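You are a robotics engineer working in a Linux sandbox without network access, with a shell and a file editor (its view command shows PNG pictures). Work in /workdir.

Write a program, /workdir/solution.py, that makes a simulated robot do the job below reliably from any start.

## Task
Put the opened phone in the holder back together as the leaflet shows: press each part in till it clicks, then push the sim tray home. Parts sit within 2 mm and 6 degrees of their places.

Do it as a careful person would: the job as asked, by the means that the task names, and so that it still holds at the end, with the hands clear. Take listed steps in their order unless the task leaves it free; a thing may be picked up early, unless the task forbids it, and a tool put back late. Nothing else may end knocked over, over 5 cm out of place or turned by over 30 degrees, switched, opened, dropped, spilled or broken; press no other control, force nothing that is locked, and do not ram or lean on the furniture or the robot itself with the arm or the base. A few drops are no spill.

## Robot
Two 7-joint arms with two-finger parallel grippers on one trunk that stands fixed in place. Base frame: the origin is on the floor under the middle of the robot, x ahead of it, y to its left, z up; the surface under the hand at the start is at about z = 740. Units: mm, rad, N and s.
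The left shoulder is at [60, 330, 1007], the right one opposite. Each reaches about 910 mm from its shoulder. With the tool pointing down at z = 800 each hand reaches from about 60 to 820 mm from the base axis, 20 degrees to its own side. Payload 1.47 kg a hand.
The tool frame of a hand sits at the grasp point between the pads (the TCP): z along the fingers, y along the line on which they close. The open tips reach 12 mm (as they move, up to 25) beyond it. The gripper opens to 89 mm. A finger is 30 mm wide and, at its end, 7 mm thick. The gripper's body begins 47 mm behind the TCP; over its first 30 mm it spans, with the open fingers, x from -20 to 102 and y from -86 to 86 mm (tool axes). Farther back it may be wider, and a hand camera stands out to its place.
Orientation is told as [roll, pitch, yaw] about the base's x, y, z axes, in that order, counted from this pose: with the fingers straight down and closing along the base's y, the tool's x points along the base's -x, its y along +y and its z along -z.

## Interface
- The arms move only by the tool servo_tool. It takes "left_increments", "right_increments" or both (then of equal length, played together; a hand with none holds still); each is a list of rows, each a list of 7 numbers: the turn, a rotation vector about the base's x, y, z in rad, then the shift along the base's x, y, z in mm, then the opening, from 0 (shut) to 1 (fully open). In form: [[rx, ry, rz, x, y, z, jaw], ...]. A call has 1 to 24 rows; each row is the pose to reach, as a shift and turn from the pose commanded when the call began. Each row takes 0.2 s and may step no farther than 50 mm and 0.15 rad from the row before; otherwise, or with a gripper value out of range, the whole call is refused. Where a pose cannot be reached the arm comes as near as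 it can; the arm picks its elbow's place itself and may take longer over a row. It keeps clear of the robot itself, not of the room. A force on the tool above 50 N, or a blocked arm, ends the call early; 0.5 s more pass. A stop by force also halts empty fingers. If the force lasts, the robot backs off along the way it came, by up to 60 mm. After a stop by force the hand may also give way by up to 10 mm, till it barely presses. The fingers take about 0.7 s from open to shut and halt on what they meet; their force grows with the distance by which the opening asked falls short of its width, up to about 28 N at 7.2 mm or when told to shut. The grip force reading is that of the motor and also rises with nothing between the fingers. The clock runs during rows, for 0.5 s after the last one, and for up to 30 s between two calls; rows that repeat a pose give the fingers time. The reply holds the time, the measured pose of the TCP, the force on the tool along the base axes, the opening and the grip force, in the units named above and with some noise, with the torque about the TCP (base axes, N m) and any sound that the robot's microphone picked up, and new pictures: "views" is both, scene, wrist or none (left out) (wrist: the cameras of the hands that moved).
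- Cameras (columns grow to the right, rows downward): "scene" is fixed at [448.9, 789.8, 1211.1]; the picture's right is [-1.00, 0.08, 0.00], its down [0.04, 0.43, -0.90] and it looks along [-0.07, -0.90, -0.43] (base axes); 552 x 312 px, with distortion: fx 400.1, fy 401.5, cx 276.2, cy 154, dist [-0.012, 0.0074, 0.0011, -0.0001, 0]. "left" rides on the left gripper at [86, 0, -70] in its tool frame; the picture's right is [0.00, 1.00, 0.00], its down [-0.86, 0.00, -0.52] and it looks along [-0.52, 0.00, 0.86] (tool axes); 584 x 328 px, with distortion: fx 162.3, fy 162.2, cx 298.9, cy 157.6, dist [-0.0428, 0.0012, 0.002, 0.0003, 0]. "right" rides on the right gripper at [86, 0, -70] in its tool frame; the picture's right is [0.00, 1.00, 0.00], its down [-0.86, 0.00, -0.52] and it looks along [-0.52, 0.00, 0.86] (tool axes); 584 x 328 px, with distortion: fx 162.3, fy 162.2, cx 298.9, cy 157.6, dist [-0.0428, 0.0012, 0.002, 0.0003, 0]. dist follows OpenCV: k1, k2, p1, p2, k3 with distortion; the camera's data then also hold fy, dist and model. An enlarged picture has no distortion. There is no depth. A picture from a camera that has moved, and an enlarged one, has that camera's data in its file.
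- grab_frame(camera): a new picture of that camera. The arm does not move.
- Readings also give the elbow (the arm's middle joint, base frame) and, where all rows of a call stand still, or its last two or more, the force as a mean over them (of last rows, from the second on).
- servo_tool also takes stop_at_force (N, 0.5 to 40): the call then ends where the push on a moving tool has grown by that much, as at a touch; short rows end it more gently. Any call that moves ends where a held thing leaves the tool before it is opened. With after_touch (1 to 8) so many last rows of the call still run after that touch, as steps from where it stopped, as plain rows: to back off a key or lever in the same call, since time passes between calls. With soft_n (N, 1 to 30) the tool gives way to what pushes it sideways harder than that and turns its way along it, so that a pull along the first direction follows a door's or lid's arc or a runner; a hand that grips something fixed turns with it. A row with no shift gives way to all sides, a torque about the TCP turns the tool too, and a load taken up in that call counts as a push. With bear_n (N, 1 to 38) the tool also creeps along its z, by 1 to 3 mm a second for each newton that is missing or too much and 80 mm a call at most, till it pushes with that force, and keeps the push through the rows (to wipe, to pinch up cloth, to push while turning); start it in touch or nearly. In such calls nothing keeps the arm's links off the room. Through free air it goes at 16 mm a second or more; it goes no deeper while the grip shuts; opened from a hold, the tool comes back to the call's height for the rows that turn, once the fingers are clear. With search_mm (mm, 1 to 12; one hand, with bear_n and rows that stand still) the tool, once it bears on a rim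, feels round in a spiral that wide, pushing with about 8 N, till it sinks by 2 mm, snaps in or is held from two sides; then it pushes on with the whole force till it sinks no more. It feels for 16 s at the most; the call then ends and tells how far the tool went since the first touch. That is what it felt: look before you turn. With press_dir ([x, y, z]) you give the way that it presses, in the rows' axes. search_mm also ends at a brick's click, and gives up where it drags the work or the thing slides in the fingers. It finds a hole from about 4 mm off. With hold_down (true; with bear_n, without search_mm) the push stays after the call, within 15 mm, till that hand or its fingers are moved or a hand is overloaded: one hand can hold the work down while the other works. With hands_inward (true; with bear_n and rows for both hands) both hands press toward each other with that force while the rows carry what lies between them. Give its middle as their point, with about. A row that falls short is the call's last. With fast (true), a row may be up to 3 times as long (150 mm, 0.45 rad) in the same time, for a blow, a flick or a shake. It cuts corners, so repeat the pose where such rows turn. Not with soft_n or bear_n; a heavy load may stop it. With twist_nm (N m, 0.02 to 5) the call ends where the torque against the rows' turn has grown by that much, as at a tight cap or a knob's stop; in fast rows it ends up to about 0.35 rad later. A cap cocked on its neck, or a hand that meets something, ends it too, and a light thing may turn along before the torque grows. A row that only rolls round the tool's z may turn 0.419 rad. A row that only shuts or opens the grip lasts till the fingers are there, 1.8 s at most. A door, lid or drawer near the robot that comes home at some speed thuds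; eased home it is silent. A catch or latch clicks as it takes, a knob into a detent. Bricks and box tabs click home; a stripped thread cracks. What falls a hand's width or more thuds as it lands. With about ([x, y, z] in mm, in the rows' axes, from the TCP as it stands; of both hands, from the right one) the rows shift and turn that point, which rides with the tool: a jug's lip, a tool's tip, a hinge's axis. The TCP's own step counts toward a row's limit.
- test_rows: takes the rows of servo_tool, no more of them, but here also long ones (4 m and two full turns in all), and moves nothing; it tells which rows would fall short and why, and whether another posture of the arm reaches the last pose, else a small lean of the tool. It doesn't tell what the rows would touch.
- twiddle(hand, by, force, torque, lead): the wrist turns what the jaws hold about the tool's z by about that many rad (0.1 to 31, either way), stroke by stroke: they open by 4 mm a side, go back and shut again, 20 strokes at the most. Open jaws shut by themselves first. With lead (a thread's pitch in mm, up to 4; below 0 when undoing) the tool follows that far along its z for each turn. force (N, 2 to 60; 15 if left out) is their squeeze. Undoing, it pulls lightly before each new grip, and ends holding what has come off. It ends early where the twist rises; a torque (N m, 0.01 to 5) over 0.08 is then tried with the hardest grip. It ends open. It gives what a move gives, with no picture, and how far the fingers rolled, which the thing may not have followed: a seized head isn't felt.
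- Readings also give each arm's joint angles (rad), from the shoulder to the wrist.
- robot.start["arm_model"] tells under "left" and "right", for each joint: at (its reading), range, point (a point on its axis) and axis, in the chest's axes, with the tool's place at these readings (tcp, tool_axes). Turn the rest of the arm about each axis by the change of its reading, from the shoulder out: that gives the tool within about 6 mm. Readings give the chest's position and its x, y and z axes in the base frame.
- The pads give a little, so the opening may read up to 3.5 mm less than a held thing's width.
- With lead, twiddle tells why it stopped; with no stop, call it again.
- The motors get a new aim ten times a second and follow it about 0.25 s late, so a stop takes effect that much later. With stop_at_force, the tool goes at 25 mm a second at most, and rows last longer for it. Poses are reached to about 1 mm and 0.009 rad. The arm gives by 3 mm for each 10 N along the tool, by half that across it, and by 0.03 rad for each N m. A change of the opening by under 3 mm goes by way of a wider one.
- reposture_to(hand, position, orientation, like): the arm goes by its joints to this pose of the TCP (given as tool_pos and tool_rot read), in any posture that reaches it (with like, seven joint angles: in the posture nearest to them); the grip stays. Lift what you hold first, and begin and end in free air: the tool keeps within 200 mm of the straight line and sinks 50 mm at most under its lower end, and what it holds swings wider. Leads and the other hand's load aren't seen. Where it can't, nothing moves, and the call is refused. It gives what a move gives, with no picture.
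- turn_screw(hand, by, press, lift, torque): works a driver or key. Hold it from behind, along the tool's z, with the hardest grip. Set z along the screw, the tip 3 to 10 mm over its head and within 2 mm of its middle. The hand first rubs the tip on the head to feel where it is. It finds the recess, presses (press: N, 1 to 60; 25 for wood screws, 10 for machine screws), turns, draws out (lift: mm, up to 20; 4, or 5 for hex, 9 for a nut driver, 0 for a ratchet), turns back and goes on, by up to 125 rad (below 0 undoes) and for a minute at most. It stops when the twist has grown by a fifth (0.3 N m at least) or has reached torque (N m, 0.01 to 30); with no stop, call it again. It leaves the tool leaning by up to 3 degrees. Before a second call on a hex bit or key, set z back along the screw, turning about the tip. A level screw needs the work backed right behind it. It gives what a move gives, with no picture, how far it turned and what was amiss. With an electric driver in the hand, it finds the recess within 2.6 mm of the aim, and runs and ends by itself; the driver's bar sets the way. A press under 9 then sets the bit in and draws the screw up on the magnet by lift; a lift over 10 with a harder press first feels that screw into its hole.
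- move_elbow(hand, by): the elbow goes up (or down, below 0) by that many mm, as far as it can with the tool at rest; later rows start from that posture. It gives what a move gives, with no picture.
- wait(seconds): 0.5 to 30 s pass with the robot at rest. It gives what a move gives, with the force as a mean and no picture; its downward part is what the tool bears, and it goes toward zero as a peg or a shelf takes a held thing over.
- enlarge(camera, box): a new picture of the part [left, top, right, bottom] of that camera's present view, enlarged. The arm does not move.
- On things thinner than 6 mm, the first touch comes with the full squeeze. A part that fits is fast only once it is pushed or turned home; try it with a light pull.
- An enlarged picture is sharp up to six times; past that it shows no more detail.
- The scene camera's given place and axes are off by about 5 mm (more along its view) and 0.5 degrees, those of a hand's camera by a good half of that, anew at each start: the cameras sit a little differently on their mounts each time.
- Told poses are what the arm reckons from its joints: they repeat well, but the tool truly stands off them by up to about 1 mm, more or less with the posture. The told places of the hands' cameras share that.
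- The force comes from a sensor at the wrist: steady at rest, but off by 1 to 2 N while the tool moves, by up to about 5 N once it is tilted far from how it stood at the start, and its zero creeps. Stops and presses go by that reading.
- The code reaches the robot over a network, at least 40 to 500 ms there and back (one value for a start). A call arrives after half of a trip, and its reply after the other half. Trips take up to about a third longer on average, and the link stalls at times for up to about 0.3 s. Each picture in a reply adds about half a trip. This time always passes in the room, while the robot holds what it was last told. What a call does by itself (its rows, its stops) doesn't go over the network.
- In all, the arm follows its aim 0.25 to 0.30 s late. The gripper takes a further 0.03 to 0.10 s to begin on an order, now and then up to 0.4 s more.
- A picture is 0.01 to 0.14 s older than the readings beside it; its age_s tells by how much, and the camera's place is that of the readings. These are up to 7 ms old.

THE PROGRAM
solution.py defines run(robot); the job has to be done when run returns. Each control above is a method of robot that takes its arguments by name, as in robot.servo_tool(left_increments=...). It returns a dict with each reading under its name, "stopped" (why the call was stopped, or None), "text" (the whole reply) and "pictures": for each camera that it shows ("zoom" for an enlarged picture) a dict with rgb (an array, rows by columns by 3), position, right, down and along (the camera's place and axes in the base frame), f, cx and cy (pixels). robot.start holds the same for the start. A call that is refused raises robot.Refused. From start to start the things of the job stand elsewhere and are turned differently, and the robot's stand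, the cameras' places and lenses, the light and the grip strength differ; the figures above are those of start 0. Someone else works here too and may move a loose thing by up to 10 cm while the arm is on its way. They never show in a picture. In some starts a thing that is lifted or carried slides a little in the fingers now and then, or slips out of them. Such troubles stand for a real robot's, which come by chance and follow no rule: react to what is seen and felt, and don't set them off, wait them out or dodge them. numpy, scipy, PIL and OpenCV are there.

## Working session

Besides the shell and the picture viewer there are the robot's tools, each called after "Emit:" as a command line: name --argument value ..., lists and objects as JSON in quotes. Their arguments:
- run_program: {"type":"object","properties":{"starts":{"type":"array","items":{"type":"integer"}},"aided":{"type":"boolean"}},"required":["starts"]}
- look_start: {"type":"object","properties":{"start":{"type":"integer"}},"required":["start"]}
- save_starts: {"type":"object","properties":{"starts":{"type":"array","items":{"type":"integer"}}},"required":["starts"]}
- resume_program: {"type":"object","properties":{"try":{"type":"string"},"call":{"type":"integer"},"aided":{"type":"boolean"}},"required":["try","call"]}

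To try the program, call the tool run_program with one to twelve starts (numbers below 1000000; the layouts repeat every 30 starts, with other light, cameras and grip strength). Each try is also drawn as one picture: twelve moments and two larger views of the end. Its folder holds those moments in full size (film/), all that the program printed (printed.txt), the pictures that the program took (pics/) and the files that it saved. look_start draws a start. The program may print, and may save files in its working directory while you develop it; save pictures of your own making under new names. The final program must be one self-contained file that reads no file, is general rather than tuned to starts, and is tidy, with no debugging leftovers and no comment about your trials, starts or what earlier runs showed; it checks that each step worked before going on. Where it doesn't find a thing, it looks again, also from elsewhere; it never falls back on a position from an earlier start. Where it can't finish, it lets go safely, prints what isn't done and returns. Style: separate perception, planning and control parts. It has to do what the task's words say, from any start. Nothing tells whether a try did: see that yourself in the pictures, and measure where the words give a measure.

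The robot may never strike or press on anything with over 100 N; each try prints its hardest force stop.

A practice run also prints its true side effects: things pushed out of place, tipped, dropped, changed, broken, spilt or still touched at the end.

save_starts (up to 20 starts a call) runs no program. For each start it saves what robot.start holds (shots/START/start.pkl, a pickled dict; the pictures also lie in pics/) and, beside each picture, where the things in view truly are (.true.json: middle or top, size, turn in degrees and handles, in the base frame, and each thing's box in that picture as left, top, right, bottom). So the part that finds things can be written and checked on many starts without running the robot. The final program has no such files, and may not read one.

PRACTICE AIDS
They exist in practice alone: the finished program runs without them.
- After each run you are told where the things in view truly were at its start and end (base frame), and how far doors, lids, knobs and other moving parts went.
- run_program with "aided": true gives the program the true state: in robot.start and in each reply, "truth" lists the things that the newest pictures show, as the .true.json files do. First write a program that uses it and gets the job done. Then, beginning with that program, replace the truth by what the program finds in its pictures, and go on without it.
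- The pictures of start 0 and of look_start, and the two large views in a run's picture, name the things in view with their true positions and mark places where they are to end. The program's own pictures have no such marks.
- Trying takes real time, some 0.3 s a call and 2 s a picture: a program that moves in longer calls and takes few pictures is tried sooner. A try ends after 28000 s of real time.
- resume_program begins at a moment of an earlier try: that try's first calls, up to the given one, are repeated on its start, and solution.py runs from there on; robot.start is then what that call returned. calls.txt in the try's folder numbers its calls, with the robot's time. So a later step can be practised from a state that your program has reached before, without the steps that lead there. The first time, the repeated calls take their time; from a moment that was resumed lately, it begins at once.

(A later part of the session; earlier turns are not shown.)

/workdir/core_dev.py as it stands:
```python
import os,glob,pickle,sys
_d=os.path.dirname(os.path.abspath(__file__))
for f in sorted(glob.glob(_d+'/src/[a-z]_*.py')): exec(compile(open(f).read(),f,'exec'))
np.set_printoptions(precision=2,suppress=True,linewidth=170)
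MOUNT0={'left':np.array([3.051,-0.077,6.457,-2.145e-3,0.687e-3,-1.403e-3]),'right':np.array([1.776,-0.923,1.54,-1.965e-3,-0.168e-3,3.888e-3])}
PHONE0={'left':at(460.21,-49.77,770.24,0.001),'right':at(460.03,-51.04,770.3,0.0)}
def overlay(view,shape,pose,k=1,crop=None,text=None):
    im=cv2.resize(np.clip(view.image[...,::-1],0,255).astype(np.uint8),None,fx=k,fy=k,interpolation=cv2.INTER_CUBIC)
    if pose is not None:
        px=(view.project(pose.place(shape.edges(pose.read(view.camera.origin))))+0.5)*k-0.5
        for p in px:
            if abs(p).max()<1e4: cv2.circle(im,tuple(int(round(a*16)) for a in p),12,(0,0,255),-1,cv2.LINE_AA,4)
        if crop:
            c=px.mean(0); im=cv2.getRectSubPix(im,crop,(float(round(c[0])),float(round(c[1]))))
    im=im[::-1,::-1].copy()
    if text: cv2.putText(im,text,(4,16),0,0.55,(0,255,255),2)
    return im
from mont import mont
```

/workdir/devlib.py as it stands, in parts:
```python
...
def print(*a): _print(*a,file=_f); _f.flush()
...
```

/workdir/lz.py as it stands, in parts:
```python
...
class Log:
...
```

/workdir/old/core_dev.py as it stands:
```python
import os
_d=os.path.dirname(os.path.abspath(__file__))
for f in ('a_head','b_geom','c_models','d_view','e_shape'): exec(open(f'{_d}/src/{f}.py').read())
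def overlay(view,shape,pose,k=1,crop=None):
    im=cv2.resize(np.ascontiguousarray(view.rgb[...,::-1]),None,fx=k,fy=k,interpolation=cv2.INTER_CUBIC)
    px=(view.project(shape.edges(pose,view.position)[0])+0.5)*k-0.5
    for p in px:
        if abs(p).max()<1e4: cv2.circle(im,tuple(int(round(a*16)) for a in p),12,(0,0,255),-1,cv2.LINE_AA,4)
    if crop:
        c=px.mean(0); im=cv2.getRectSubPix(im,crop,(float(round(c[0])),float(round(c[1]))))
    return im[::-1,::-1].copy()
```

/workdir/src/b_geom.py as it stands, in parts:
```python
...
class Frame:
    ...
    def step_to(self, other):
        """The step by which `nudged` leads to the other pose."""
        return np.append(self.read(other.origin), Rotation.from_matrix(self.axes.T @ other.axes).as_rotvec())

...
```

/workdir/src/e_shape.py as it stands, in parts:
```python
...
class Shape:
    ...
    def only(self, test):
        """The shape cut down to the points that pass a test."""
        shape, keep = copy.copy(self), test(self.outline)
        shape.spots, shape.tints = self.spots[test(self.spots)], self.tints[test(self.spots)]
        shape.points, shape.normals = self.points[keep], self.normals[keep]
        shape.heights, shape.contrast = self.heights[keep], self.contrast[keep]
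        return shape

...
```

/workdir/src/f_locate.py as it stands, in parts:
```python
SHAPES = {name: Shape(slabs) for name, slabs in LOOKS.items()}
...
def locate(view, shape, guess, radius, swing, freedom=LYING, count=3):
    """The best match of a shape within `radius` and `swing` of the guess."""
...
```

Emit:
run_program --starts '[0,1,3,5,6,8,10,11,13,14]' --aided true

```text
start 0: the program ran to its end; ended at 1476 s after 754 calls; force stops 0; side effects: none; picture: runs/048_start0/film.png
truly, at the start (base frame, mm): loaded sim tray middle [342.0, -291.0, 755.0], turned -69.0 degrees; green main board middle [481.0, 265.0, 755.0], turned -80.0 degrees; large silver camera middle [493.0, 196.0, 757.0], turned -80.0 degrees; small gold camera middle [503.0, 142.0, 756.0], turned -80.0 degrees; black earpiece middle [444.0, 131.0, 756.0], turned -80.0 degrees; blue charging board middle [363.0, 244.0, 756.0], turned -80.0 degrees; grey loudspeaker middle [375.0, 175.0, 756.0], turned -80.0 degrees; silver phone battery middle [480.0, -243.0, 756.0], turned -69.0 degrees; orange ribbon link middle [425.0, 235.0, 754.0], turned 10.0 degrees; black board shield middle [398.0, -274.0, 755.0], turned -69.0 degrees; teal back cover middle [468.0, -376.0, 759.0], turned -69.0 degrees; blue small parts mat middle [431.0, 200.0, 747.0], turned -80.0 degrees; opened teal phone middle [460.0, -50.0, 772.0], turned -90.0 degrees; blue large parts mat middle [450.0, -327.0, 750.0], turned -69.0 degrees; phone leaflet middle [788.0, 53.0, 873.0], turned -99.0 degrees
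truly, at the end (base frame, mm): green main board middle [481.0, 265.0, 755.0], turned -80.0 degrees; large silver camera middle [493.0, 196.0, 757.0], turned -80.0 degrees; small gold camera middle [503.0, 142.0, 756.0], turned -80.0 degrees; round vibration motor middle [385.0, 121.0, 756.0], turned -84.0 degrees; blue charging board middle [363.0, 243.0, 756.0], turned -80.0 degrees; grey loudspeaker middle [375.0, 175.0, 756.0], turned -80.0 degrees; silver phone battery middle [480.0, -243.0, 756.0], turned -69.0 degrees; orange ribbon link middle [425.0, 235.0, 754.0], turned 10.0 degrees; teal back cover middle [468.0, -376.0, 759.0], turned -69.0 degrees; blue small parts mat middle [432.0, 200.0, 747.0], turned -80.0 degrees; opened teal phone middle [460.0, -50.0, 772.0], turned -90.0 degrees; blue large parts mat middle [450.0, -327.0, 750.0], turned -69.0 degrees; phone leaflet middle [788.0, 53.0, 873.0], turned -99.0 degrees
ended TimeUp()

start 1: the program ran to its end; ended at 1444 s after 684 calls; force stops 0; side effects: sp motor is still touched; picture: runs/048_start1/film.png
truly, at the start (base frame, mm): loaded sim tray middle [466.0, -288.0, 755.0], turned -70.0 degrees; green main board middle [587.0, 188.0, 755.0], turned -86.0 degrees; large silver camera middle [592.0, 118.0, 757.0], turned -86.0 degrees; small gold camera middle [595.0, 63.0, 756.0], turned -86.0 degrees; black earpiece middle [536.0, 59.0, 756.0], turned -86.0 degrees; blue charging board middle [468.0, 180.0, 756.0], turned -86.0 degrees; grey loudspeaker middle [472.0, 110.0, 756.0], turned -86.0 degrees; silver phone battery middle [605.0, -242.0, 756.0], turned -70.0 degrees; orange ribbon link middle [529.0, 164.0, 754.0], turned 4.0 degrees; black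 board shield middle [522.0, -272.0, 755.0], turned -70.0 degrees; teal back cover middle [591.0, -375.0, 759.0], turned -70.0 degrees; blue large parts mat middle [574.0, -326.0, 750.0], turned -70.0 degrees; opened teal phone middle [610.0, -100.0, 772.0], turned -90.0 degrees; blue small parts mat middle [531.0, 129.0, 747.0], turned -86.0 degrees
truly, at the end (base frame, mm): loaded sim tray middle [466.0, -288.0, 755.0], turned -70.0 degrees; green main board middle [587.0, 188.0, 755.0], turned -86.0 degrees; large silver camera middle [592.0, 118.0, 757.0], turned -86.0 degrees; round vibration motor middle [476.0, 56.0, 756.0], turned -48.0 degrees; blue charging board middle [468.0, 180.0, 756.0], turned -86.0 degrees; grey loudspeaker middle [472.0, 110.0, 756.0], turned -86.0 degrees; silver phone battery middle [605.0, -242.0, 756.0], turned -70.0 degrees; orange ribbon link middle [529.0, 164.0, 754.0], turned 4.0 degrees; black board shield middle [522.0, -272.0, 755.0], turned -70.0 degrees; teal back cover middle [591.0, -375.0, 759.0], turned -70.0 degrees; blue small parts mat middle [531.0, 129.0, 747.0], turned -86.0 degrees; blue large parts mat middle [574.0, -326.0, 750.0], turned -70.0 degrees; opened teal phone middle [610.0, -100.0, 772.0], turned -90.0 degrees
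ended TimeUp()

start 3: the program ran to its end; ended at 174 s after 92 calls; force stops 0; side effects: none; picture: runs/048_start3/film.png
truly, at the start (base frame, mm): loaded sim tray middle [363.0, -233.0, 755.0], turned -77.0 degrees; green main board middle [629.0, 203.0, 755.0], turned -106.0 degrees; large silver camera middle [610.0, 136.0, 757.0], turned -106.0 degrees; small gold camera middle [594.0, 83.0, 756.0], turned -106.0 degrees; black earpiece middle [536.0, 100.0, 756.0], turned -106.0 degrees; round vibration motor middle [479.0, 117.0, 756.0], turned -106.0 degrees; blue charging board middle [514.0, 237.0, 756.0], turned -106.0 degrees; grey loudspeaker middle [494.0, 170.0, 756.0], turned -106.0 degrees; silver phone battery middle [506.0, -204.0, 756.0], turned -77.0 degrees; orange ribbon link middle [566.0, 201.0, 754.0], turned -16.0 degrees; black board shield middle [421.0, -224.0, 755.0], turned -77.0 degrees; teal back cover middle [477.0, -334.0, 759.0], turned -77.0 degrees; blue small parts mat middle [556.0, 167.0, 747.0], turned -106.0 degrees; opened teal phone middle [510.0, -50.0, 772.0], turned -90.0 degrees; blue large parts mat middle [465.0, -283.0, 750.0], turned -77.0 degrees
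truly, at the end (base frame, mm): loaded sim tray middle [363.0, -233.0, 755.0], turned -77.0 degrees; green main board middle [629.0, 203.0, 755.0], turned -106.0 degrees; large silver camera middle [610.0, 136.0, 757.0], turned -106.0 degrees; small gold camera middle [594.0, 83.0, 756.0], turned -106.0 degrees; black earpiece middle [536.0, 100.0, 756.0], turned -106.0 degrees; round vibration motor middle [600.0, 115.0, 749.0], turned 83.0 degrees; blue charging board middle [514.0, 237.0, 756.0], turned -106.0 degrees; grey loudspeaker middle [494.0, 170.0, 756.0], turned -106.0 degrees; silver phone battery middle [506.0, -204.0, 756.0], turned -77.0 degrees; orange ribbon link middle [566.0, 201.0, 754.0], turned -16.0 degrees; black board shield middle [421.0, -224.0, 755.0], turned -77.0 degrees; teal back cover middle [477.0, -334.0, 759.0], turned -77.0 degrees; opened teal phone middle [510.0, -50.0, 772.0], turned -90.0 degrees; blue small parts mat middle [556.0, 167.0, 747.0], turned -106.0 degrees; blue large parts mat middle [465.0, -283.0, 750.0], turned -77.0 degrees; phone leaflet middle [850.0, -115.0, 873.0], turned -93.0 degrees
ended Trouble('it left the fingers')

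start 5: the program ran to its end; ended at 1465 s after 787 calls; force stops 0; side effects: none; picture: runs/048_start5/film.png
truly, at the start (base frame, mm): loaded sim tray middle [499.0, -191.0, 755.0], turned -111.0 degrees; green main board middle [683.0, 204.0, 755.0], turned -120.0 degrees; large silver camera middle [649.0, 143.0, 757.0], turned -120.0 degrees; small gold camera middle [621.0, 95.0, 756.0], turned -120.0 degrees; black earpiece middle [569.0, 125.0, 756.0], turned -120.0 degrees; round vibration motor middle [517.0, 155.0, 756.0], turned -120.0 degrees; blue charging board middle [579.0, 263.0, 756.0], turned -120.0 degrees; grey loudspeaker middle [545.0, 203.0, 756.0], turned -120.0 degrees; silver phone battery middle [634.0, -246.0, 756.0], turned -111.0 degrees; orange ribbon link middle [621.0, 216.0, 754.0], turned -30.0 degrees; black board shield middle [552.0, -215.0, 755.0], turned -111.0 degrees; teal back cover middle [538.0, -338.0, 759.0], turned -111.0 degrees; opened teal phone middle [510.0, -50.0, 772.0], turned -90.0 degrees; blue large parts mat middle [556.0, -289.0, 750.0], turned -111.0 degrees; blue small parts mat middle [604.0, 186.0, 747.0], turned -120.0 degrees; phone leaflet middle [859.0, -65.0, 873.0], turned -90.0 degrees
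truly, at the end (base frame, mm): loaded sim tray middle [499.0, -191.0, 755.0], turned -111.0 degrees; green main board middle [683.0, 204.0, 755.0], turned -120.0 degrees; large silver camera middle [648.0, 143.0, 757.0], turned -120.0 degrees; small gold camera middle [621.0, 95.0, 756.0], turned -120.0 degrees; black earpiece middle [569.0, 125.0, 756.0], turned -120.0 degrees; round vibration motor middle [500.0, -51.0, 772.0], turned -18.0 degrees; blue charging board middle [579.0, 264.0, 756.0], turned -120.0 degrees; grey loudspeaker middle [544.0, 203.0, 756.0], turned -120.0 degrees; silver phone battery middle [634.0, -246.0, 756.0], turned -111.0 degrees; orange ribbon link middle [621.0, 216.0, 754.0], turned -30.0 degrees; black board shield middle [552.0, -215.0, 755.0], turned -111.0 degrees; teal back cover middle [538.0, -338.0, 759.0], turned -111.0 degrees; opened teal phone middle [510.0, -50.0, 772.0], turned -90.0 degrees; blue large parts mat middle [556.0, -289.0, 750.0], turned -111.0 degrees; blue small parts mat middle [604.0, 186.0, 747.0], turned -120.0 degrees; phone leaflet middle [859.0, -65.0, 873.0], turned -90.0 degrees
ended TimeUp()

start 6: the program ran to its end; ended at 1376 s after 750 calls; force stops 0; side effects: sp frame is still touched; sp motor is still touched; picture: runs/048_start6/film.png
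truly, at the start (base frame, mm): loaded sim tray middle [417.0, -297.0, 755.0], turned -58.0 degrees; green main board middle [640.0, 216.0, 755.0], turned -86.0 degrees; large silver camera middle [645.0, 146.0, 757.0], turned -86.0 degrees; small gold camera middle [650.0, 92.0, 756.0], turned -86.0 degrees; black earpiece middle [590.0, 87.0, 756.0], turned -86.0 degrees; blue charging board middle [520.0, 207.0, 756.0], turned -86.0 degrees; grey loudspeaker middle [526.0, 137.0, 756.0], turned -86.0 degrees; silver phone battery middle [543.0, -223.0, 756.0], turned -58.0 degrees; orange ribbon link middle [582.0, 192.0, 754.0], turned 4.0 degrees; black board shield middle [468.0, -270.0, 755.0], turned -58.0 degrees; teal back cover middle [557.0, -356.0, 759.0], turned -58.0 degrees; opened teal phone middle [510.0, -50.0, 772.0], turned -90.0 degrees; blue large parts mat middle [530.0, -312.0, 750.0], turned -58.0 degrees; blue small parts mat middle [584.0, 157.0, 747.0], turned -86.0 degrees
truly, at the end (base frame, mm): loaded sim tray middle [417.0, -297.0, 755.0], turned -58.0 degrees; green main board middle [640.0, 216.0, 755.0], turned -86.0 degrees; large silver camera middle [645.0, 146.0, 757.0], turned -86.0 degrees; small gold camera middle [650.0, 92.0, 756.0], turned -86.0 degrees; black earpiece middle [590.0, 87.0, 756.0], turned -86.0 degrees; round vibration motor middle [498.0, -53.0, 772.0], turned 29.0 degrees; blue charging board middle [520.0, 207.0, 756.0], turned -86.0 degrees; grey loudspeaker middle [526.0, 137.0, 756.0], turned -86.0 degrees; silver phone battery middle [543.0, -223.0, 756.0], turned -58.0 degrees; orange ribbon link middle [581.0, 192.0, 754.0], turned 4.0 degrees; black board shield middle [468.0, -270.0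, 755.0], turned -58.0 degrees; teal back cover middle [557.0, -356.0, 759.0], turned -58.0 degrees; opened teal phone middle [510.0, -50.0, 772.0], turned -90.0 degrees; blue large parts mat middle [530.0, -312.0, 750.0], turned -58.0 degrees; blue small parts mat middle [584.0, 157.0, 747.0], turned -86.0 degrees; phone leaflet middle [846.0, 3.0, 873.0], turned -84.0 degrees
ended TimeUp()

start 8: the program ran to its end; ended at 473 s after 253 calls; force stops 0; side effects: none; picture: runs/048_start8/film.png
truly, at the start (base frame, mm): loaded sim tray middle [538.0, -231.0, 755.0], turned -99.0 degrees; green main board middle [634.0, 193.0, 755.0], turned -116.0 degrees; large silver camera middle [604.0, 130.0, 757.0], turned -116.0 degrees; small gold camera middle [580.0, 80.0, 756.0], turned -116.0 degrees; black earpiece middle [526.0, 106.0, 756.0], turned -116.0 degrees; round vibration motor middle [472.0, 132.0, 756.0], turned -116.0 degrees; blue charging board middle [526.0, 245.0, 756.0], turned -116.0 degrees; grey loudspeaker middle [496.0, 182.0, 756.0], turned -116.0 degrees; silver phone battery middle [681.0, -259.0, 756.0], turned -99.0 degrees; orange ribbon link middle [571.0, 201.0, 754.0], turned -26.0 degrees; black board shield middle [594.0, -245.0, 755.0], turned -99.0 degrees; teal back cover middle [604.0, -368.0, 759.0], turned -99.0 degrees; blue small parts mat middle [556.0, 170.0, 747.0], turned -116.0 degrees; opened teal phone middle [560.0, -50.0, 772.0], turned -90.0 degrees; blue large parts mat middle [613.0, -317.0, 750.0], turned -99.0 degrees
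truly, at the end (base frame, mm): loaded sim tray middle [538.0, -231.0, 755.0], turned -99.0 degrees; green main board middle [634.0, 193.0, 755.0], turned -116.0 degrees; large silver camera middle [604.0, 130.0, 757.0], turned -116.0 degrees; small gold camera middle [580.0, 80.0, 756.0], turned -116.0 degrees; black earpiece middle [526.0, 107.0, 756.0], turned -116.0 degrees; round vibration motor middle [502.0, 44.0, 745.0], turned -147.0 degrees; blue charging board middle [526.0, 245.0, 756.0], turned -116.0 degrees; grey loudspeaker middle [496.0, 182.0, 756.0], turned -116.0 degrees; silver phone battery middle [681.0, -259.0, 756.0], turned -99.0 degrees; orange ribbon link middle [571.0, 201.0, 754.0], turned -26.0 degrees; black board shield middle [594.0, -245.0, 755.0], turned -99.0 degrees; teal back cover middle [604.0, -368.0, 759.0], turned -99.0 degrees; opened teal phone middle [560.0, -50.0, 772.0], turned -90.0 degrees; blue small parts mat middle [556.0, 170.0, 747.0], turned -116.0 degrees; blue large parts mat middle [613.0, -317.0, 750.0], turned -99.0 degrees; phone leaflet middle [914.0, -90.0, 873.0], turned -92.0 degrees
ended Trouble('it left the fingers')

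start 10: the program ran to its end; ended at 1483 s after 682 calls; force stops 0; side effects: none; picture: runs/048_start10/film.png
truly, at the start (base frame, mm): loaded sim tray middle [494.0, -186.0, 755.0], turned -91.0 degrees; green main board middle [566.0, 208.0, 755.0], turned -80.0 degrees; large silver camera middle [577.0, 139.0, 757.0], turned -80.0 degrees; small gold camera middle [587.0, 85.0, 756.0], turned -80.0 degrees; black earpiece middle [528.0, 75.0, 756.0], turned -80.0 degrees; blue charging board middle [447.0, 188.0, 756.0], turned -80.0 degrees; grey loudspeaker middle [459.0, 119.0, 756.0], turned -80.0 degrees; silver phone battery middle [640.0, -192.0, 756.0], turned -91.0 degrees; orange ribbon link middle [510.0, 178.0, 754.0], turned 10.0 degrees; black board shield middle [552.0, -191.0, 755.0], turned -91.0 degrees; teal back cover middle [580.0, -311.0, 759.0], turned -91.0 degrees; opened teal phone middle [560.0, -50.0, 772.0], turned -90.0 degrees; blue large parts mat middle [581.0, -259.0, 750.0], turned -91.0 degrees; blue small parts mat middle [516.0, 144.0, 747.0], turned -80.0 degrees; phone leaflet middle [857.0, -135.0, 873.0], turned -89.0 degrees
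truly, at the end (base frame, mm): loaded sim tray middle [494.0, -186.0, 755.0], turned -91.0 degrees; green main board middle [565.0, 208.0, 755.0], turned -80.0 degrees; large silver camera middle [577.0, 139.0, 757.0], turned -80.0 degrees; small gold camera middle [586.0, 85.0, 756.0], turned -80.0 degrees; round vibration motor middle [549.0, -40.0, 772.0], turned 2.0 degrees; blue charging board middle [447.0, 188.0, 756.0], turned -80.0 degrees; grey loudspeaker middle [459.0, 119.0, 756.0], turned -80.0 degrees; silver phone battery middle [640.0, -192.0, 756.0], turned -91.0 degrees; orange ribbon link middle [509.0, 178.0, 754.0], turned 10.0 degrees; black board shield middle [552.0, -191.0, 755.0], turned -91.0 degrees; teal back cover middle [580.0, -311.0, 759.0], turned -91.0 degrees; opened teal phone middle [560.0, -50.0, 772.0], turned -90.0 degrees; blue small parts mat middle [515.0, 143.0, 747.0], turned -80.0 degrees; blue large parts mat middle [581.0, -259.0, 750.0], turned -91.0 degrees; phone leaflet middle [857.0, -135.0, 873.0], turned -89.0 degrees

start 11: the program ran to its end; ended at 561 s after 243 calls; force stops 0; side effects: none; picture: runs/048_start11/film.png
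truly, at the start (base frame, mm): loaded sim tray middle [548.0, -181.0, 755.0], turned -86.0 degrees; green main board middle [679.0, 177.0, 755.0], turned -119.0 degrees; large silver camera middle [645.0, 116.0, 757.0], turned -119.0 degrees; small gold camera middle [619.0, 68.0, 756.0], turned -119.0 degrees; black earpiece middle [566.0, 97.0, 756.0], turned -119.0 degrees; round vibration motor middle [514.0, 126.0, 756.0], turned -119.0 degrees; blue charging board middle [574.0, 236.0, 756.0], turned -119.0 degrees; grey loudspeaker middle [540.0, 175.0, 756.0], turned -119.0 degrees; silver phone battery middle [694.0, -175.0, 756.0], turned -86.0 degrees; orange ribbon link middle [617.0, 189.0, 754.0], turned -29.0 degrees; black board shield middle [606.0, -181.0, 755.0], turned -86.0 degrees; teal back cover middle [643.0, -299.0, 759.0], turned -86.0 degrees; opened teal phone middle [560.0, -50.0, 772.0], turned -90.0 degrees; blue small parts mat middle [600.0, 159.0, 747.0], turned -119.0 degrees; blue large parts mat middle [640.0, -247.0, 750.0], turned -86.0 degrees
truly, at the end (base frame, mm): loaded sim tray middle [548.0, -181.0, 755.0], turned -86.0 degrees; green main board middle [679.0, 177.0, 755.0], turned -119.0 degrees; large silver camera middle [645.0, 116.0, 757.0], turned -119.0 degrees; small gold camera middle [619.0, 68.0, 756.0], turned -119.0 degrees; black earpiece middle [566.0, 97.0, 756.0], turned -119.0 degrees; round vibration motor middle [549.0, -58.0, 772.0], turned -39.0 degrees; blue charging board middle [574.0, 236.0, 756.0], turned -119.0 degrees; grey loudspeaker middle [540.0, 175.0, 756.0], turned -119.0 degrees; silver phone battery middle [694.0, -175.0, 756.0], turned -86.0 degrees; orange ribbon link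 middle [617.0, 189.0, 754.0], turned -29.0 degrees; black board shield middle [606.0, -181.0, 755.0], turned -86.0 degrees; teal back cover middle [643.0, -299.0, 759.0], turned -86.0 degrees; opened teal phone middle [560.0, -50.0, 772.0], turned -90.0 degrees; blue small parts mat middle [600.0, 159.0, 747.0], turned -119.0 degrees; blue large parts mat middle [640.0, -247.0, 750.0], turned -86.0 degrees; phone leaflet middle [893.0, -98.0, 873.0], turned -90.0 degrees
ended Trouble('it left the fingers')

start 13: the program ran to its end; ended at 113 s after 60 calls; force stops 0; side effects: none; picture: runs/048_start13/film.png
truly, at the start (base frame, mm): loaded sim tray middle [587.0, -137.0, 755.0], turned -101.0 degrees; green main board middle [616.0, 330.0, 755.0], turned -73.0 degrees; large silver camera middle [637.0, 263.0, 757.0], turned -73.0 degrees; small gold camera middle [652.0, 210.0, 756.0], turned -73.0 degrees; black earpiece middle [595.0, 193.0, 756.0], turned -73.0 degrees; blue charging board middle [502.0, 295.0, 756.0], turned -73.0 degrees; grey loudspeaker middle [522.0, 228.0, 756.0], turned -73.0 degrees; silver phone battery middle [730.0, -169.0, 756.0], turned -101.0 degrees; orange ribbon link middle [565.0, 293.0, 754.0], turned 17.0 degrees; black board shield middle [644.0, -152.0, 755.0], turned -101.0 degrees; teal back cover middle [649.0, -276.0, 759.0], turned -101.0 degrees; blue small parts mat middle [575.0, 260.0, 747.0], turned -73.0 degrees; opened teal phone middle [610.0, 50.0, 772.0], turned -90.0 degrees
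truly, at the end (base frame, mm): loaded sim tray middle [587.0, -137.0, 755.0], turned -101.0 degrees; green main board middle [616.0, 330.0, 755.0], turned -73.0 degrees; large silver camera middle [637.0, 263.0, 757.0], turned -73.0 degrees; round vibration motor middle [537.0, 175.0, 756.0], turned -70.0 degrees; blue charging board middle [502.0, 295.0, 756.0], turned -73.0 degrees; grey loudspeaker middle [522.0, 228.0, 756.0], turned -73.0 degrees; silver phone battery middle [730.0, -169.0, 756.0], turned -101.0 degrees; orange ribbon link middle [565.0, 293.0, 754.0], turned 17.0 degrees; black board shield middle [644.0, -152.0, 755.0], turned -101.0 degrees; teal back cover middle [649.0, -276.0, 759.0], turned -101.0 degrees; blue small parts mat middle [575.0, 260.0, 747.0], turned -73.0 degrees; opened teal phone middle [610.0, 50.0, 772.0], turned -90.0 degrees; blue large parts mat middle [660.0, -225.0, 750.0], turned -101.0 degrees; phone leaflet middle [950.0, 34.0, 873.0], turned -94.0 degrees
ended Trouble('it left the fingers')

start 14: the program ran to its end; ended at 1487 s after 723 calls; force stops 0; side effects: none; picture: runs/048_start14/film.png
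truly, at the start (base frame, mm): loaded sim tray middle [461.0, -131.0, 755.0], turned -77.0 degrees; green main board middle [510.0, 351.0, 755.0], turned -60.0 degrees; large silver camera middle [545.0, 291.0, 757.0], turned -60.0 degrees; small gold camera middle [573.0, 243.0, 756.0], turned -60.0 degrees; blue charging board middle [406.0, 291.0, 756.0], turned -60.0 degrees; grey loudspeaker middle [441.0, 230.0, 756.0], turned -60.0 degrees; silver phone battery middle [604.0, -101.0, 756.0], turned -77.0 degrees; orange ribbon link middle [468.0, 304.0, 754.0], turned 30.0 degrees; black board shield middle [518.0, -122.0, 755.0], turned -77.0 degrees; teal back cover middle [576.0, -231.0, 759.0], turned -77.0 degrees; opened teal phone middle [510.0, 50.0, 772.0], turned -90.0 degrees; blue small parts mat middle [486.0, 273.0, 747.0], turned -60.0 degrees; blue large parts mat middle [563.0, -181.0, 750.0], turned -77.0 degrees
truly, at the end (base frame, mm): green main board middle [510.0, 351.0, 755.0], turned -60.0 degrees; large silver camera middle [545.0, 290.0, 757.0], turned -60.0 degrees; round vibration motor middle [469.0, 183.0, 756.0], turned -22.0 degrees; blue charging board middle [406.0, 291.0, 756.0], turned -60.0 degrees; grey loudspeaker middle [441.0, 230.0, 756.0], turned -60.0 degrees; silver phone battery middle [604.0, -101.0, 756.0], turned -77.0 degrees; orange ribbon link middle [468.0, 304.0, 754.0], turned 30.0 degrees; black board shield middle [518.0, -122.0, 755.0], turned -77.0 degrees; teal back cover middle [576.0, -231.0, 759.0], turned -77.0 degrees; blue small parts mat middle [486.0, 273.0, 747.0], turned -60.0 degrees; opened teal phone middle [510.0, 50.0, 772.0], turned -90.0 degrees; blue large parts mat middle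 [563.0, -181.0, 750.0], turned -77.0 degrees; phone leaflet middle [874.0, 62.0, 873.0], turned -90.0 degrees
ended TimeUp()
```

```bash
cd /workdir; cat runs/048*/exp.txt | sort | awk '{k=$1" "$2; s[k]=s[k]sprintf(" [%s%s %d>%d: %.1f,%.1f]",($3?"L":"-"),($4!=0&&$1!="C"?"*":""),$5,$6,$7,$8)} END{for(k in s) print k":"s[k]}' | sort; for s in 3 8 11 13; do echo $s; tail -5 runs/048_start$s/notes.txt | cut -c1-130; done
```

```text
A f: [- 0>0: 0.2,-0.8] [- 0>0: -0.1,-1.2] [- -1>0: -0.3,-0.4] [- 3>3: 0.1,-0.4] [- 9>9: 1.8,-0.8] [L -1>-2: -0.2,-0.7] [L -2>-2: 0.8,-0.3] [L -3>-3: 0.3,-1.1] [L -4>-4: 0.5,-0.7] [L -8>-9: 2.8,-0.8] [L 1>2: -0.5,-0.6] [L 15>17: -2.0,-1.4] [L 2>2: 3.9,-2.4] [L 4>4: -5.4,-1.0]
A p: [L -10>-9: 3.8,-1.6] [L 7>8: 0.2,-1.1]
A s: [- 0>0: 0.8,-0.5] [- 0>0: -0.1,-0.6] [- -1>0: 0.1,-1.3] [- -1>-1: -0.6,-1.0] [- -14>-14: 3.4,-0.3] [- -2>-1: -0.5,-1.2] [- -4>-4: 3.7,-0.5] [- -5>-5: -0.0,-0.4] [- 1>1: 0.9,-1.5] [- 7>9: -5.0,-0.4] [L 0>0: 0.4,-1.0] [L 0>0: -0.1,-0.4] [L 10>10: 0.5,-1.4] [L 20>21: -0.8,-2.4] [L 6>5: 2.2,-1.1]
B f: [- -2>-1: -7.3,-1.3] [- 0>0: -3.4,-0.5] [- 1>1: -1.6,-1.3] [- 4>4: 0.0,-1.0] [L 0>0: 2.4,-1.3] [L 0>0: -0.2,-0.8] [L -2>-2: -3.3,-1.3] [L -3>-3: -4.3,-1.0] [L -4>-4: -1.7,-0.7] [L 3>3: 0.1,-0.9]
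B p: [- 0>0: -0.5,-1.3] [- 2>2: -2.1,-1.1]
B s: [- 7>8: -1.1,-0.8] [L -1>-2: 0.7,-1.2] [L -3>-3: 2.0,-1.3] [L -5>-5: -1.4,-1.6] [L 3>3: 2.0,-0.9] [L 4>4: -0.0,-1.3] [L 9>10: 2.3,-1.1]
C f: [- -1>-1: 0.4,-2.0] [- -2>-1: 1.0,-2.1] [- 0>11: 0.9,-1.3] [- -5>-4: 0.1,-1.3] [- -7>-7: 0.4,1.8] [- 0>0: 0.9,-1.8] [- 2>1: 0.0,-0.4] [L 0>0: 0.5,-1.4] [L -1>-2: 0.9,-1.7] [L 1>0: 0.9,-0.9] [L 0>-3: 0.0,-0.8] [L -8>-1: -0.3,-0.3] [L 1>0: 0.7,-1.0]
C p: [- -1>-1: -0.9,-2.2] [- -3>-3: -0.0,-0.9] [- -4>-3: 0.3,-1.0] [- 0>0: 0.3,-0.3] [- -4>-4: 1.3,10.7] [- -6>-6: 0.1,-0.5] [- -8>-6: -0.8,-0.4] [- 0>0: 0.1,-2.4] [- 1>0: 0.4,2.1] [L 0>0: 0.9,-3.9] [L 1>1: 1.2,-2.5] [L 1>0: 0.2,-3.4] [L -3>-2: -1.5,-0.9] [L 0>1: -0.4,-2.0] [L 1>0: 0.6,-0.6]
C s: [- 0>0: 0.6,-0.0] [- 0>0: -0.2,-1.7] [- 0>0: 0.7,1.8] [- -4>-4: 0.2,-1.7] [L 0>0: -0.9,-2.7] [L 0>0: -0.6,-2.5] [L 0>0: 0.3,0.1] [L 0>0: -0.3,0.3] [L 0>0: 0.5,-0.1] [L -1>-1: 0.5,-2.6] [L -7>-6: -0.4,-1.0] [L 0>0: 0.8,0.4] [L -7>-7: 0.5,-0.4]
D f: [- 0>0: -1.8,-1.4] [- -3>-3: -1.8,-0.2] [- 1>1: -1.5,-0.8] [L -4>-4: -4.2,-1.1] [L -7>-8: -2.0,-1.2] [L 1>1: -2.1,-1.1] [L 1>1: 1.6,-0.7] [L 1>2: -2.3,-1.2] [L 2>2: 0.5,-1.3] [L 3>3: -1.7,-0.3]
D p: [- -1>-1: -2.0,-1.0] [L -2>-2: -1.2,-1.3] [L -3>-3: -1.0,-1.0] [L -4>-4: -0.9,-1.6] [L 3>3: -0.7,-1.2]
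D s: [- 0>0: -4.3,-0.0] [- -1>0: 2.6,-1.0] [- -1>-1: 0.7,-0.6] [- -4>-3: 0.2,-1.2] [- 1>1: -1.6,-1.3] [- 1>1: -0.3,-1.2] [L 0>0: -0.1,-1.2] [L 0>0: -0.4,-0.8] [L -1>-1: -2.2,-1.3] [L -2>-2: -2.9,-0.9] [L 7>8: -0.6,-2.0]
3
in hand vibration motor [ 0.1  1.3 -0.8  0.9  1.2  0. ] s0.83 c0.72  #10
before grip vibration motor [-0.6 -0.4 -0.   0.  -0.  -9.2] s0.50 c0.84 #11
* pinch short by 0.78 slack 1.70
grip 9.30 13.2 48
   ! stopped in row 6 (left hand): the held thing left the tool; the commanded pose is now the measured one [-23.42 -94.7  -26.29 
8
down True [-0.48 -0.27 -0.  ] -0.15
before grip vibration motor [-0.1 -0.2 -0.  -0.   0.  -6.2] s0.69 c0.89 #31
grip 9.20 15.4 35
in hand vibration motor [ 0.2  0.4 -0.9  0.  -3.9 -0. ] s0.84 c0.88  #32
   ! stopped in row 11 (left hand): the held thing left the tool; the commanded pose is now the measured one [26.64 14.74 12.71  0
11
before grip vibration motor [ 0.3 -0.4 -0.  -0.   0.  -6.8] s0.70 c0.89 #31
grip 9.10 13.2 35
in hand vibration motor [ 0.3  0.8 -1.4  1.4 -5.6 -0. ] s0.74 c0.74  #32
approach vibration motor [ 0.1 -0.3  0.1 -0.  -0.   0.1] s1.00 c1.00 [-0.42  0.8   0.99] #33
   ! stopped in row 4 (left hand): the held thing left the tool; the commanded pose is now the measured one [3.22 0.19 4.31 0.   0
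13
in hand vibration motor [-0.   1.3 -0.6  0.5 -0.2  0. ] s0.80 c0.85  #4
before grip vibration motor [-0.2  0.1 -0.   0.  -0.  -7.6] s0.50 c0.88 #5
* pinch short by 1.49 slack 1.70
grip 9.20 18.5 48
in hand vibration motor [ 0.1 -0.4 -0.9 -7.8 -3.2 -0. ] s0.71 c0.66  #6
```

```bash
cd /workdir; cat lz.py; grep -a "in hand\|before grip" runs/048_start0/notes.txt | head -12 | cut -c1-100; python lz.py runs/048_start0 3 0.8 2 3 5 8 9 11
```

```text
# lazy log access: L=Log('032_start0'); L[i] -> entry with view ; L.show(idx,cols,scale)
from core_dev import *
class Log:
    def __init__(s,run):
        d=sorted(glob.glob(f'runs/{run}') or glob.glob(f'runs/{run}*'))[-1]; s.f=open(d+'/log.pkl','rb'); ix=d+'/log.idx'
        if os.path.exists(ix): s.ix=pickle.load(open(ix,'rb')); return
        s.ix=[]
        while 1:
            p=s.f.tell()
            try: e=pickle.load(s.f)
            except EOFError: break
            s.ix.append((p,e['tag'],e['name']))
        pickle.dump(s.ix,open(ix,'wb'))
    def __getitem__(s,i):
        s.f.seek(s.ix[i][0]); e=pickle.load(s.f); o,a=e['camera']
        e['view']=View(dict(rgb=e['img'],position=o,right=a[:,0],down=a[:,1],along=a[:,2],f=e['focal'][0],fy=e['focal'][1],cx=e['centre'][0],cy=e['centre'][1],dist=e['dist']))
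        for k in ('pose','guess'): e[k]=e[k] and Frame(*e[k])
        return e
    def show(s,idx,cols=3,scale=.6,fit=False):
        ims=[]
        for i in idx:
            e=s[i]; sh=SHAPES.get(e['name']); sh=sh.underside() if e.get('under') else sh
            ims.append(overlay(e['view'],sh,e['pose'] if fit and 'shown' not in e else None,text=f"{i} {e['tag']} {e['name']}"))
        mont(ims,cols,'pics/a.png',scale=scale)
if __name__=='__main__': Log(sys.argv[1]).show([int(a) for a in sys.argv[4:] if a!='f'],int(sys.argv[2]),float(sys.argv[3]),'f' in sys.argv)
before grip vibration motor [-0.1 -0.3 -0.   0.  -0.   3.5] s0.91 c0.87 #1
in hand vibration motor [ 0.5  1.4  0.   0.6 -8.5  0. ] s0.78 c0.33  #2
in hand vibration motor [-0.   1.6 -0.4  1.1 -9.   0. ] s0.83 c0.77  #4
before grip vibration motor [-0.1 -0.4 -0.   0.   0.  -5.5] s0.56 c0.87 #5
in hand vibration motor [ 0.2 -0.9 -0.5 -6.2 -6.  -0. ] s0.67 c0.64  #6
before grip vibration motor [-0.3  0.5  0.   0.   0.  -0. ] s0.81 c0.79 #7
in hand vibration motor [ 0.1  0.3 -0.4  0.7 -1.4 -0. ] s0.80 c0.20  #8
in hand vibration motor [ 0.4  1.7 -0.1  1.5 -1.4  0. ] s0.76 c0.20  #10
before grip vibration motor [-0.4  0.1 -0.   0.  -0.  -0.7] s0.66 c0.86 #11
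in hand vibration motor [ 0.4 -0.2 -1.1 -1.  -3.2  0. ] s0.69 c0.31  #12
before grip vibration motor [-0.   0.  -0.  -0.   0.  -1.2] s0.95 c0.87 #13
in hand vibration motor [ 0.3  0.7 -0.4  0.5 -4.7  0. ] s0.78 c0.54  #14Traceback (most recent call last):
  File "/workdir/lz.py", line 25, in <module>
    if __name__=='__main__': Log(sys.argv[1]).show([int(a) for a in sys.argv[4:] if a!='f'],int(sys.argv[2]),float(sys.argv[3]),'f' in sys.argv)
                             ~~~^^^^^^^^^^^^^
  File "/workdir/lz.py", line 5, in __init__
    d=sorted(glob.glob(f'runs/{run}') or glob.glob(f'runs/{run}*'))[-1]; s.f=open(d+'/log.pkl','rb'); ix=d+'/log.idx'
      ~~~~~~~~~~~~~~~~~~~~~~~~~~~~~~~~~~~~~~~~~~~~~~~~~~~~~~~~~~~~~^^^^
IndexError: list index out of range
```

View /workdir/pics/a.png

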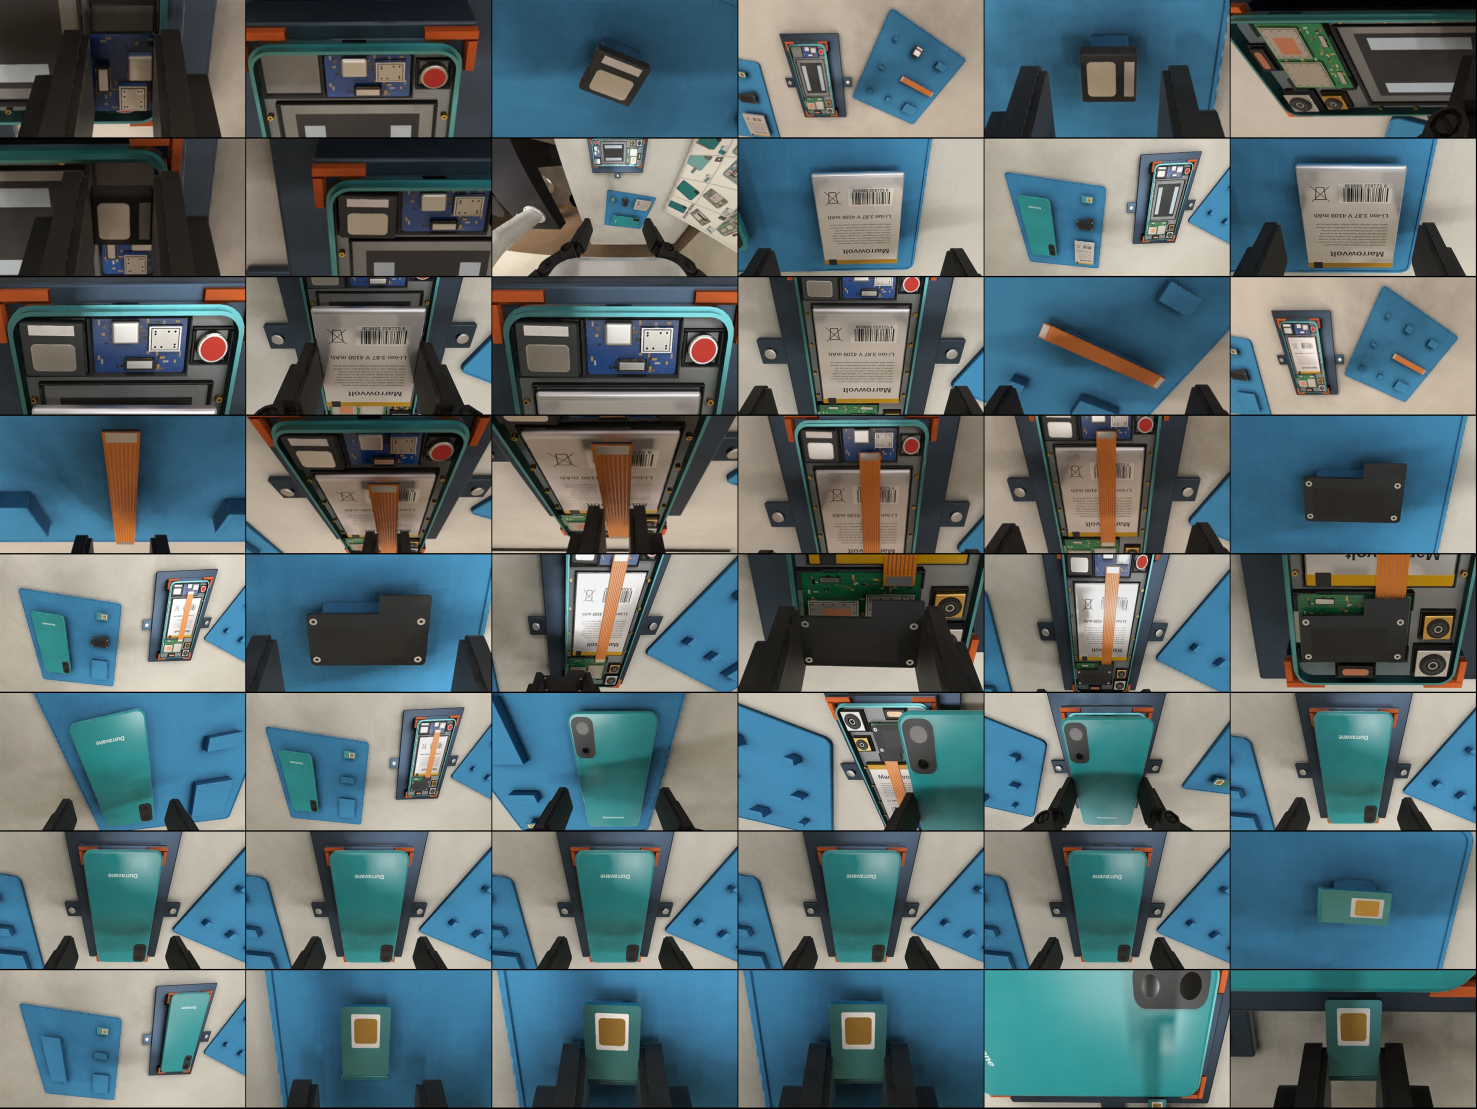

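```bash
cd /workdir; python lz.py 048_start0 3 0.8 1 2 4 7 8 10 f
```

```text
(no output)
```

View /workdir/pics/a.png

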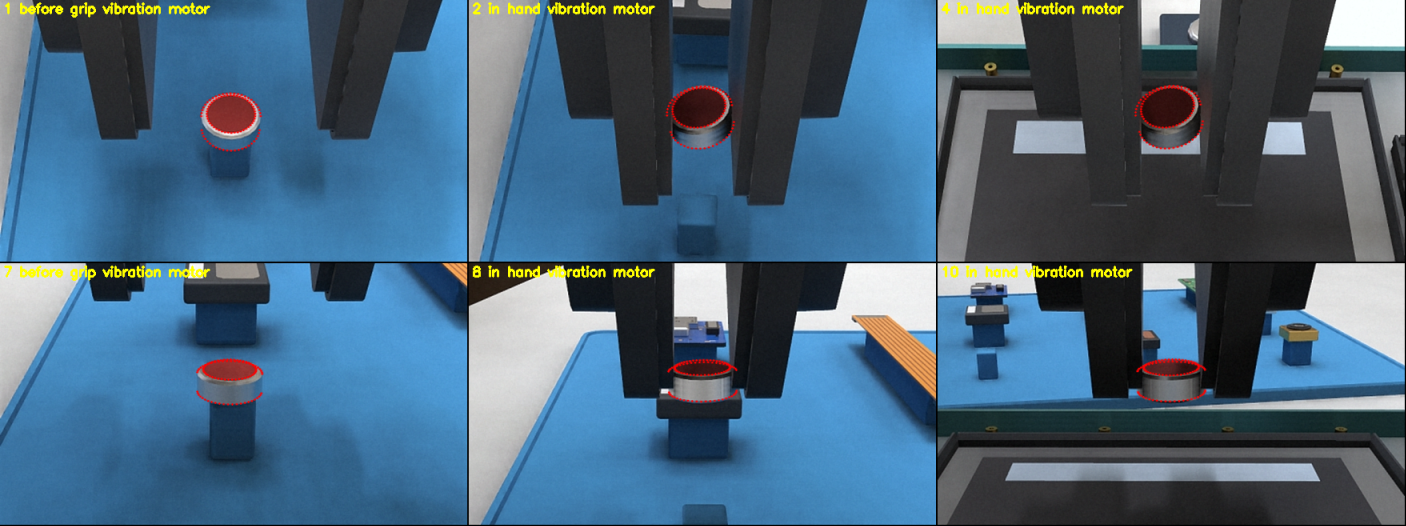

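```bash
cd /workdir; cat > t9.py <<'EOF'
from lz import *
sh=SHAPES['vibration motor']; R={}
for run in ['046_start%d'%s for s in (12,122,128,129,130,138,140,142,143,146)]:
    L=Log(run)
    for i,(p,tag,name) in enumerate(L.ix):
        if tag=='in hand' and name=='vibration motor':
            e=L[i]; g=e['guess']; row=[]
            for lim,sz in ((9,.7),(3.9,.7),(3.2,.7),(3.2,.25)):
                s=sh.only(lambda p:abs(p[:,0])<lim)
                m=locate(e['view'],s,g,5,0,(.5,1.5,sz,.1,.1,.02)); d=g.step_to(m.pose)*[1,1,1,57,57,57]
                row.append('%5.1f%5.1f%5.1f%4.0f%4.0f s%.2f'%(*d[:5],m.score))
            print(run[9:].ljust(4),' |'.join(row))
EOF
python t9.py
```

```text
12    -0.2  0.8  0.2   0  -5 s0.74 | -0.2  0.5  0.5   0  -6 s0.79 | -0.5  0.1  1.1   1  -3 s0.83 | -0.2  0.8  0.2   0  -5 s0.81
122   -0.4  1.2  0.2   2   6 s0.86 | -0.4  1.2  0.2   2   6 s0.93 | -0.1  0.6  0.8   2   3 s0.83 | -0.3  1.3  0.1   2   6 s0.88
128   -0.0  0.8 -0.7   1   0 s0.81 |  0.0  0.8 -0.6   0   0 s0.94 | -0.0  0.6 -0.5   0   0 s0.92 |  0.0  0.3 -0.2   0   0 s0.92
129    0.4  1.4  0.8   1 -18 s0.68 |  0.3  1.1  1.1   1 -18 s0.78 |  0.2  0.9  1.3   2 -17 s0.81 |  0.3  1.8  0.4   2 -18 s0.81
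130   -0.2  0.1  0.8   1  10 s0.70 | -0.3  0.1  0.7   0  11 s0.76 | -0.1 -0.1  0.9   1  10 s0.90 | -0.2  0.6  0.2   1  10 s0.85
138   -0.0  1.2  0.5   1 -13 s0.75 | -0.1  1.0  0.7   1 -13 s0.82 | -0.3  0.6  1.2   2 -11 s0.81 | -0.2  1.4  0.3   2 -12 s0.79
140    0.1  0.4 -0.5   0  -4 s0.80 |  0.1  0.4 -0.4   0  -4 s0.90 | -0.3 -0.3  0.5   1   0 s0.83 |  0.1  0.1 -0.1   0  -3 s0.85
142   -0.0  0.2  0.2   0   0 s0.74 | -0.0  0.2  0.2   0  -0 s0.87 | -0.0  0.0  0.4   0   0 s0.79 | -0.0  0.3  0.1   0  -0 s0.81
143    0.2  1.1  0.1   1   6 s0.78 |  0.2  1.1  0.1   1   6 s0.81 |  0.5  0.8  0.5   2   3 s0.79 |  0.4  1.1  0.1   1   4 s0.81
146   -0.2  0.5 -0.2  -0   0 s0.73 | -0.2  0.5 -0.2  -0   0 s0.88 | -0.2  0.2  0.1  -0   0 s0.79 | -0.2  0.3  0.0  -0   0 s0.81
```

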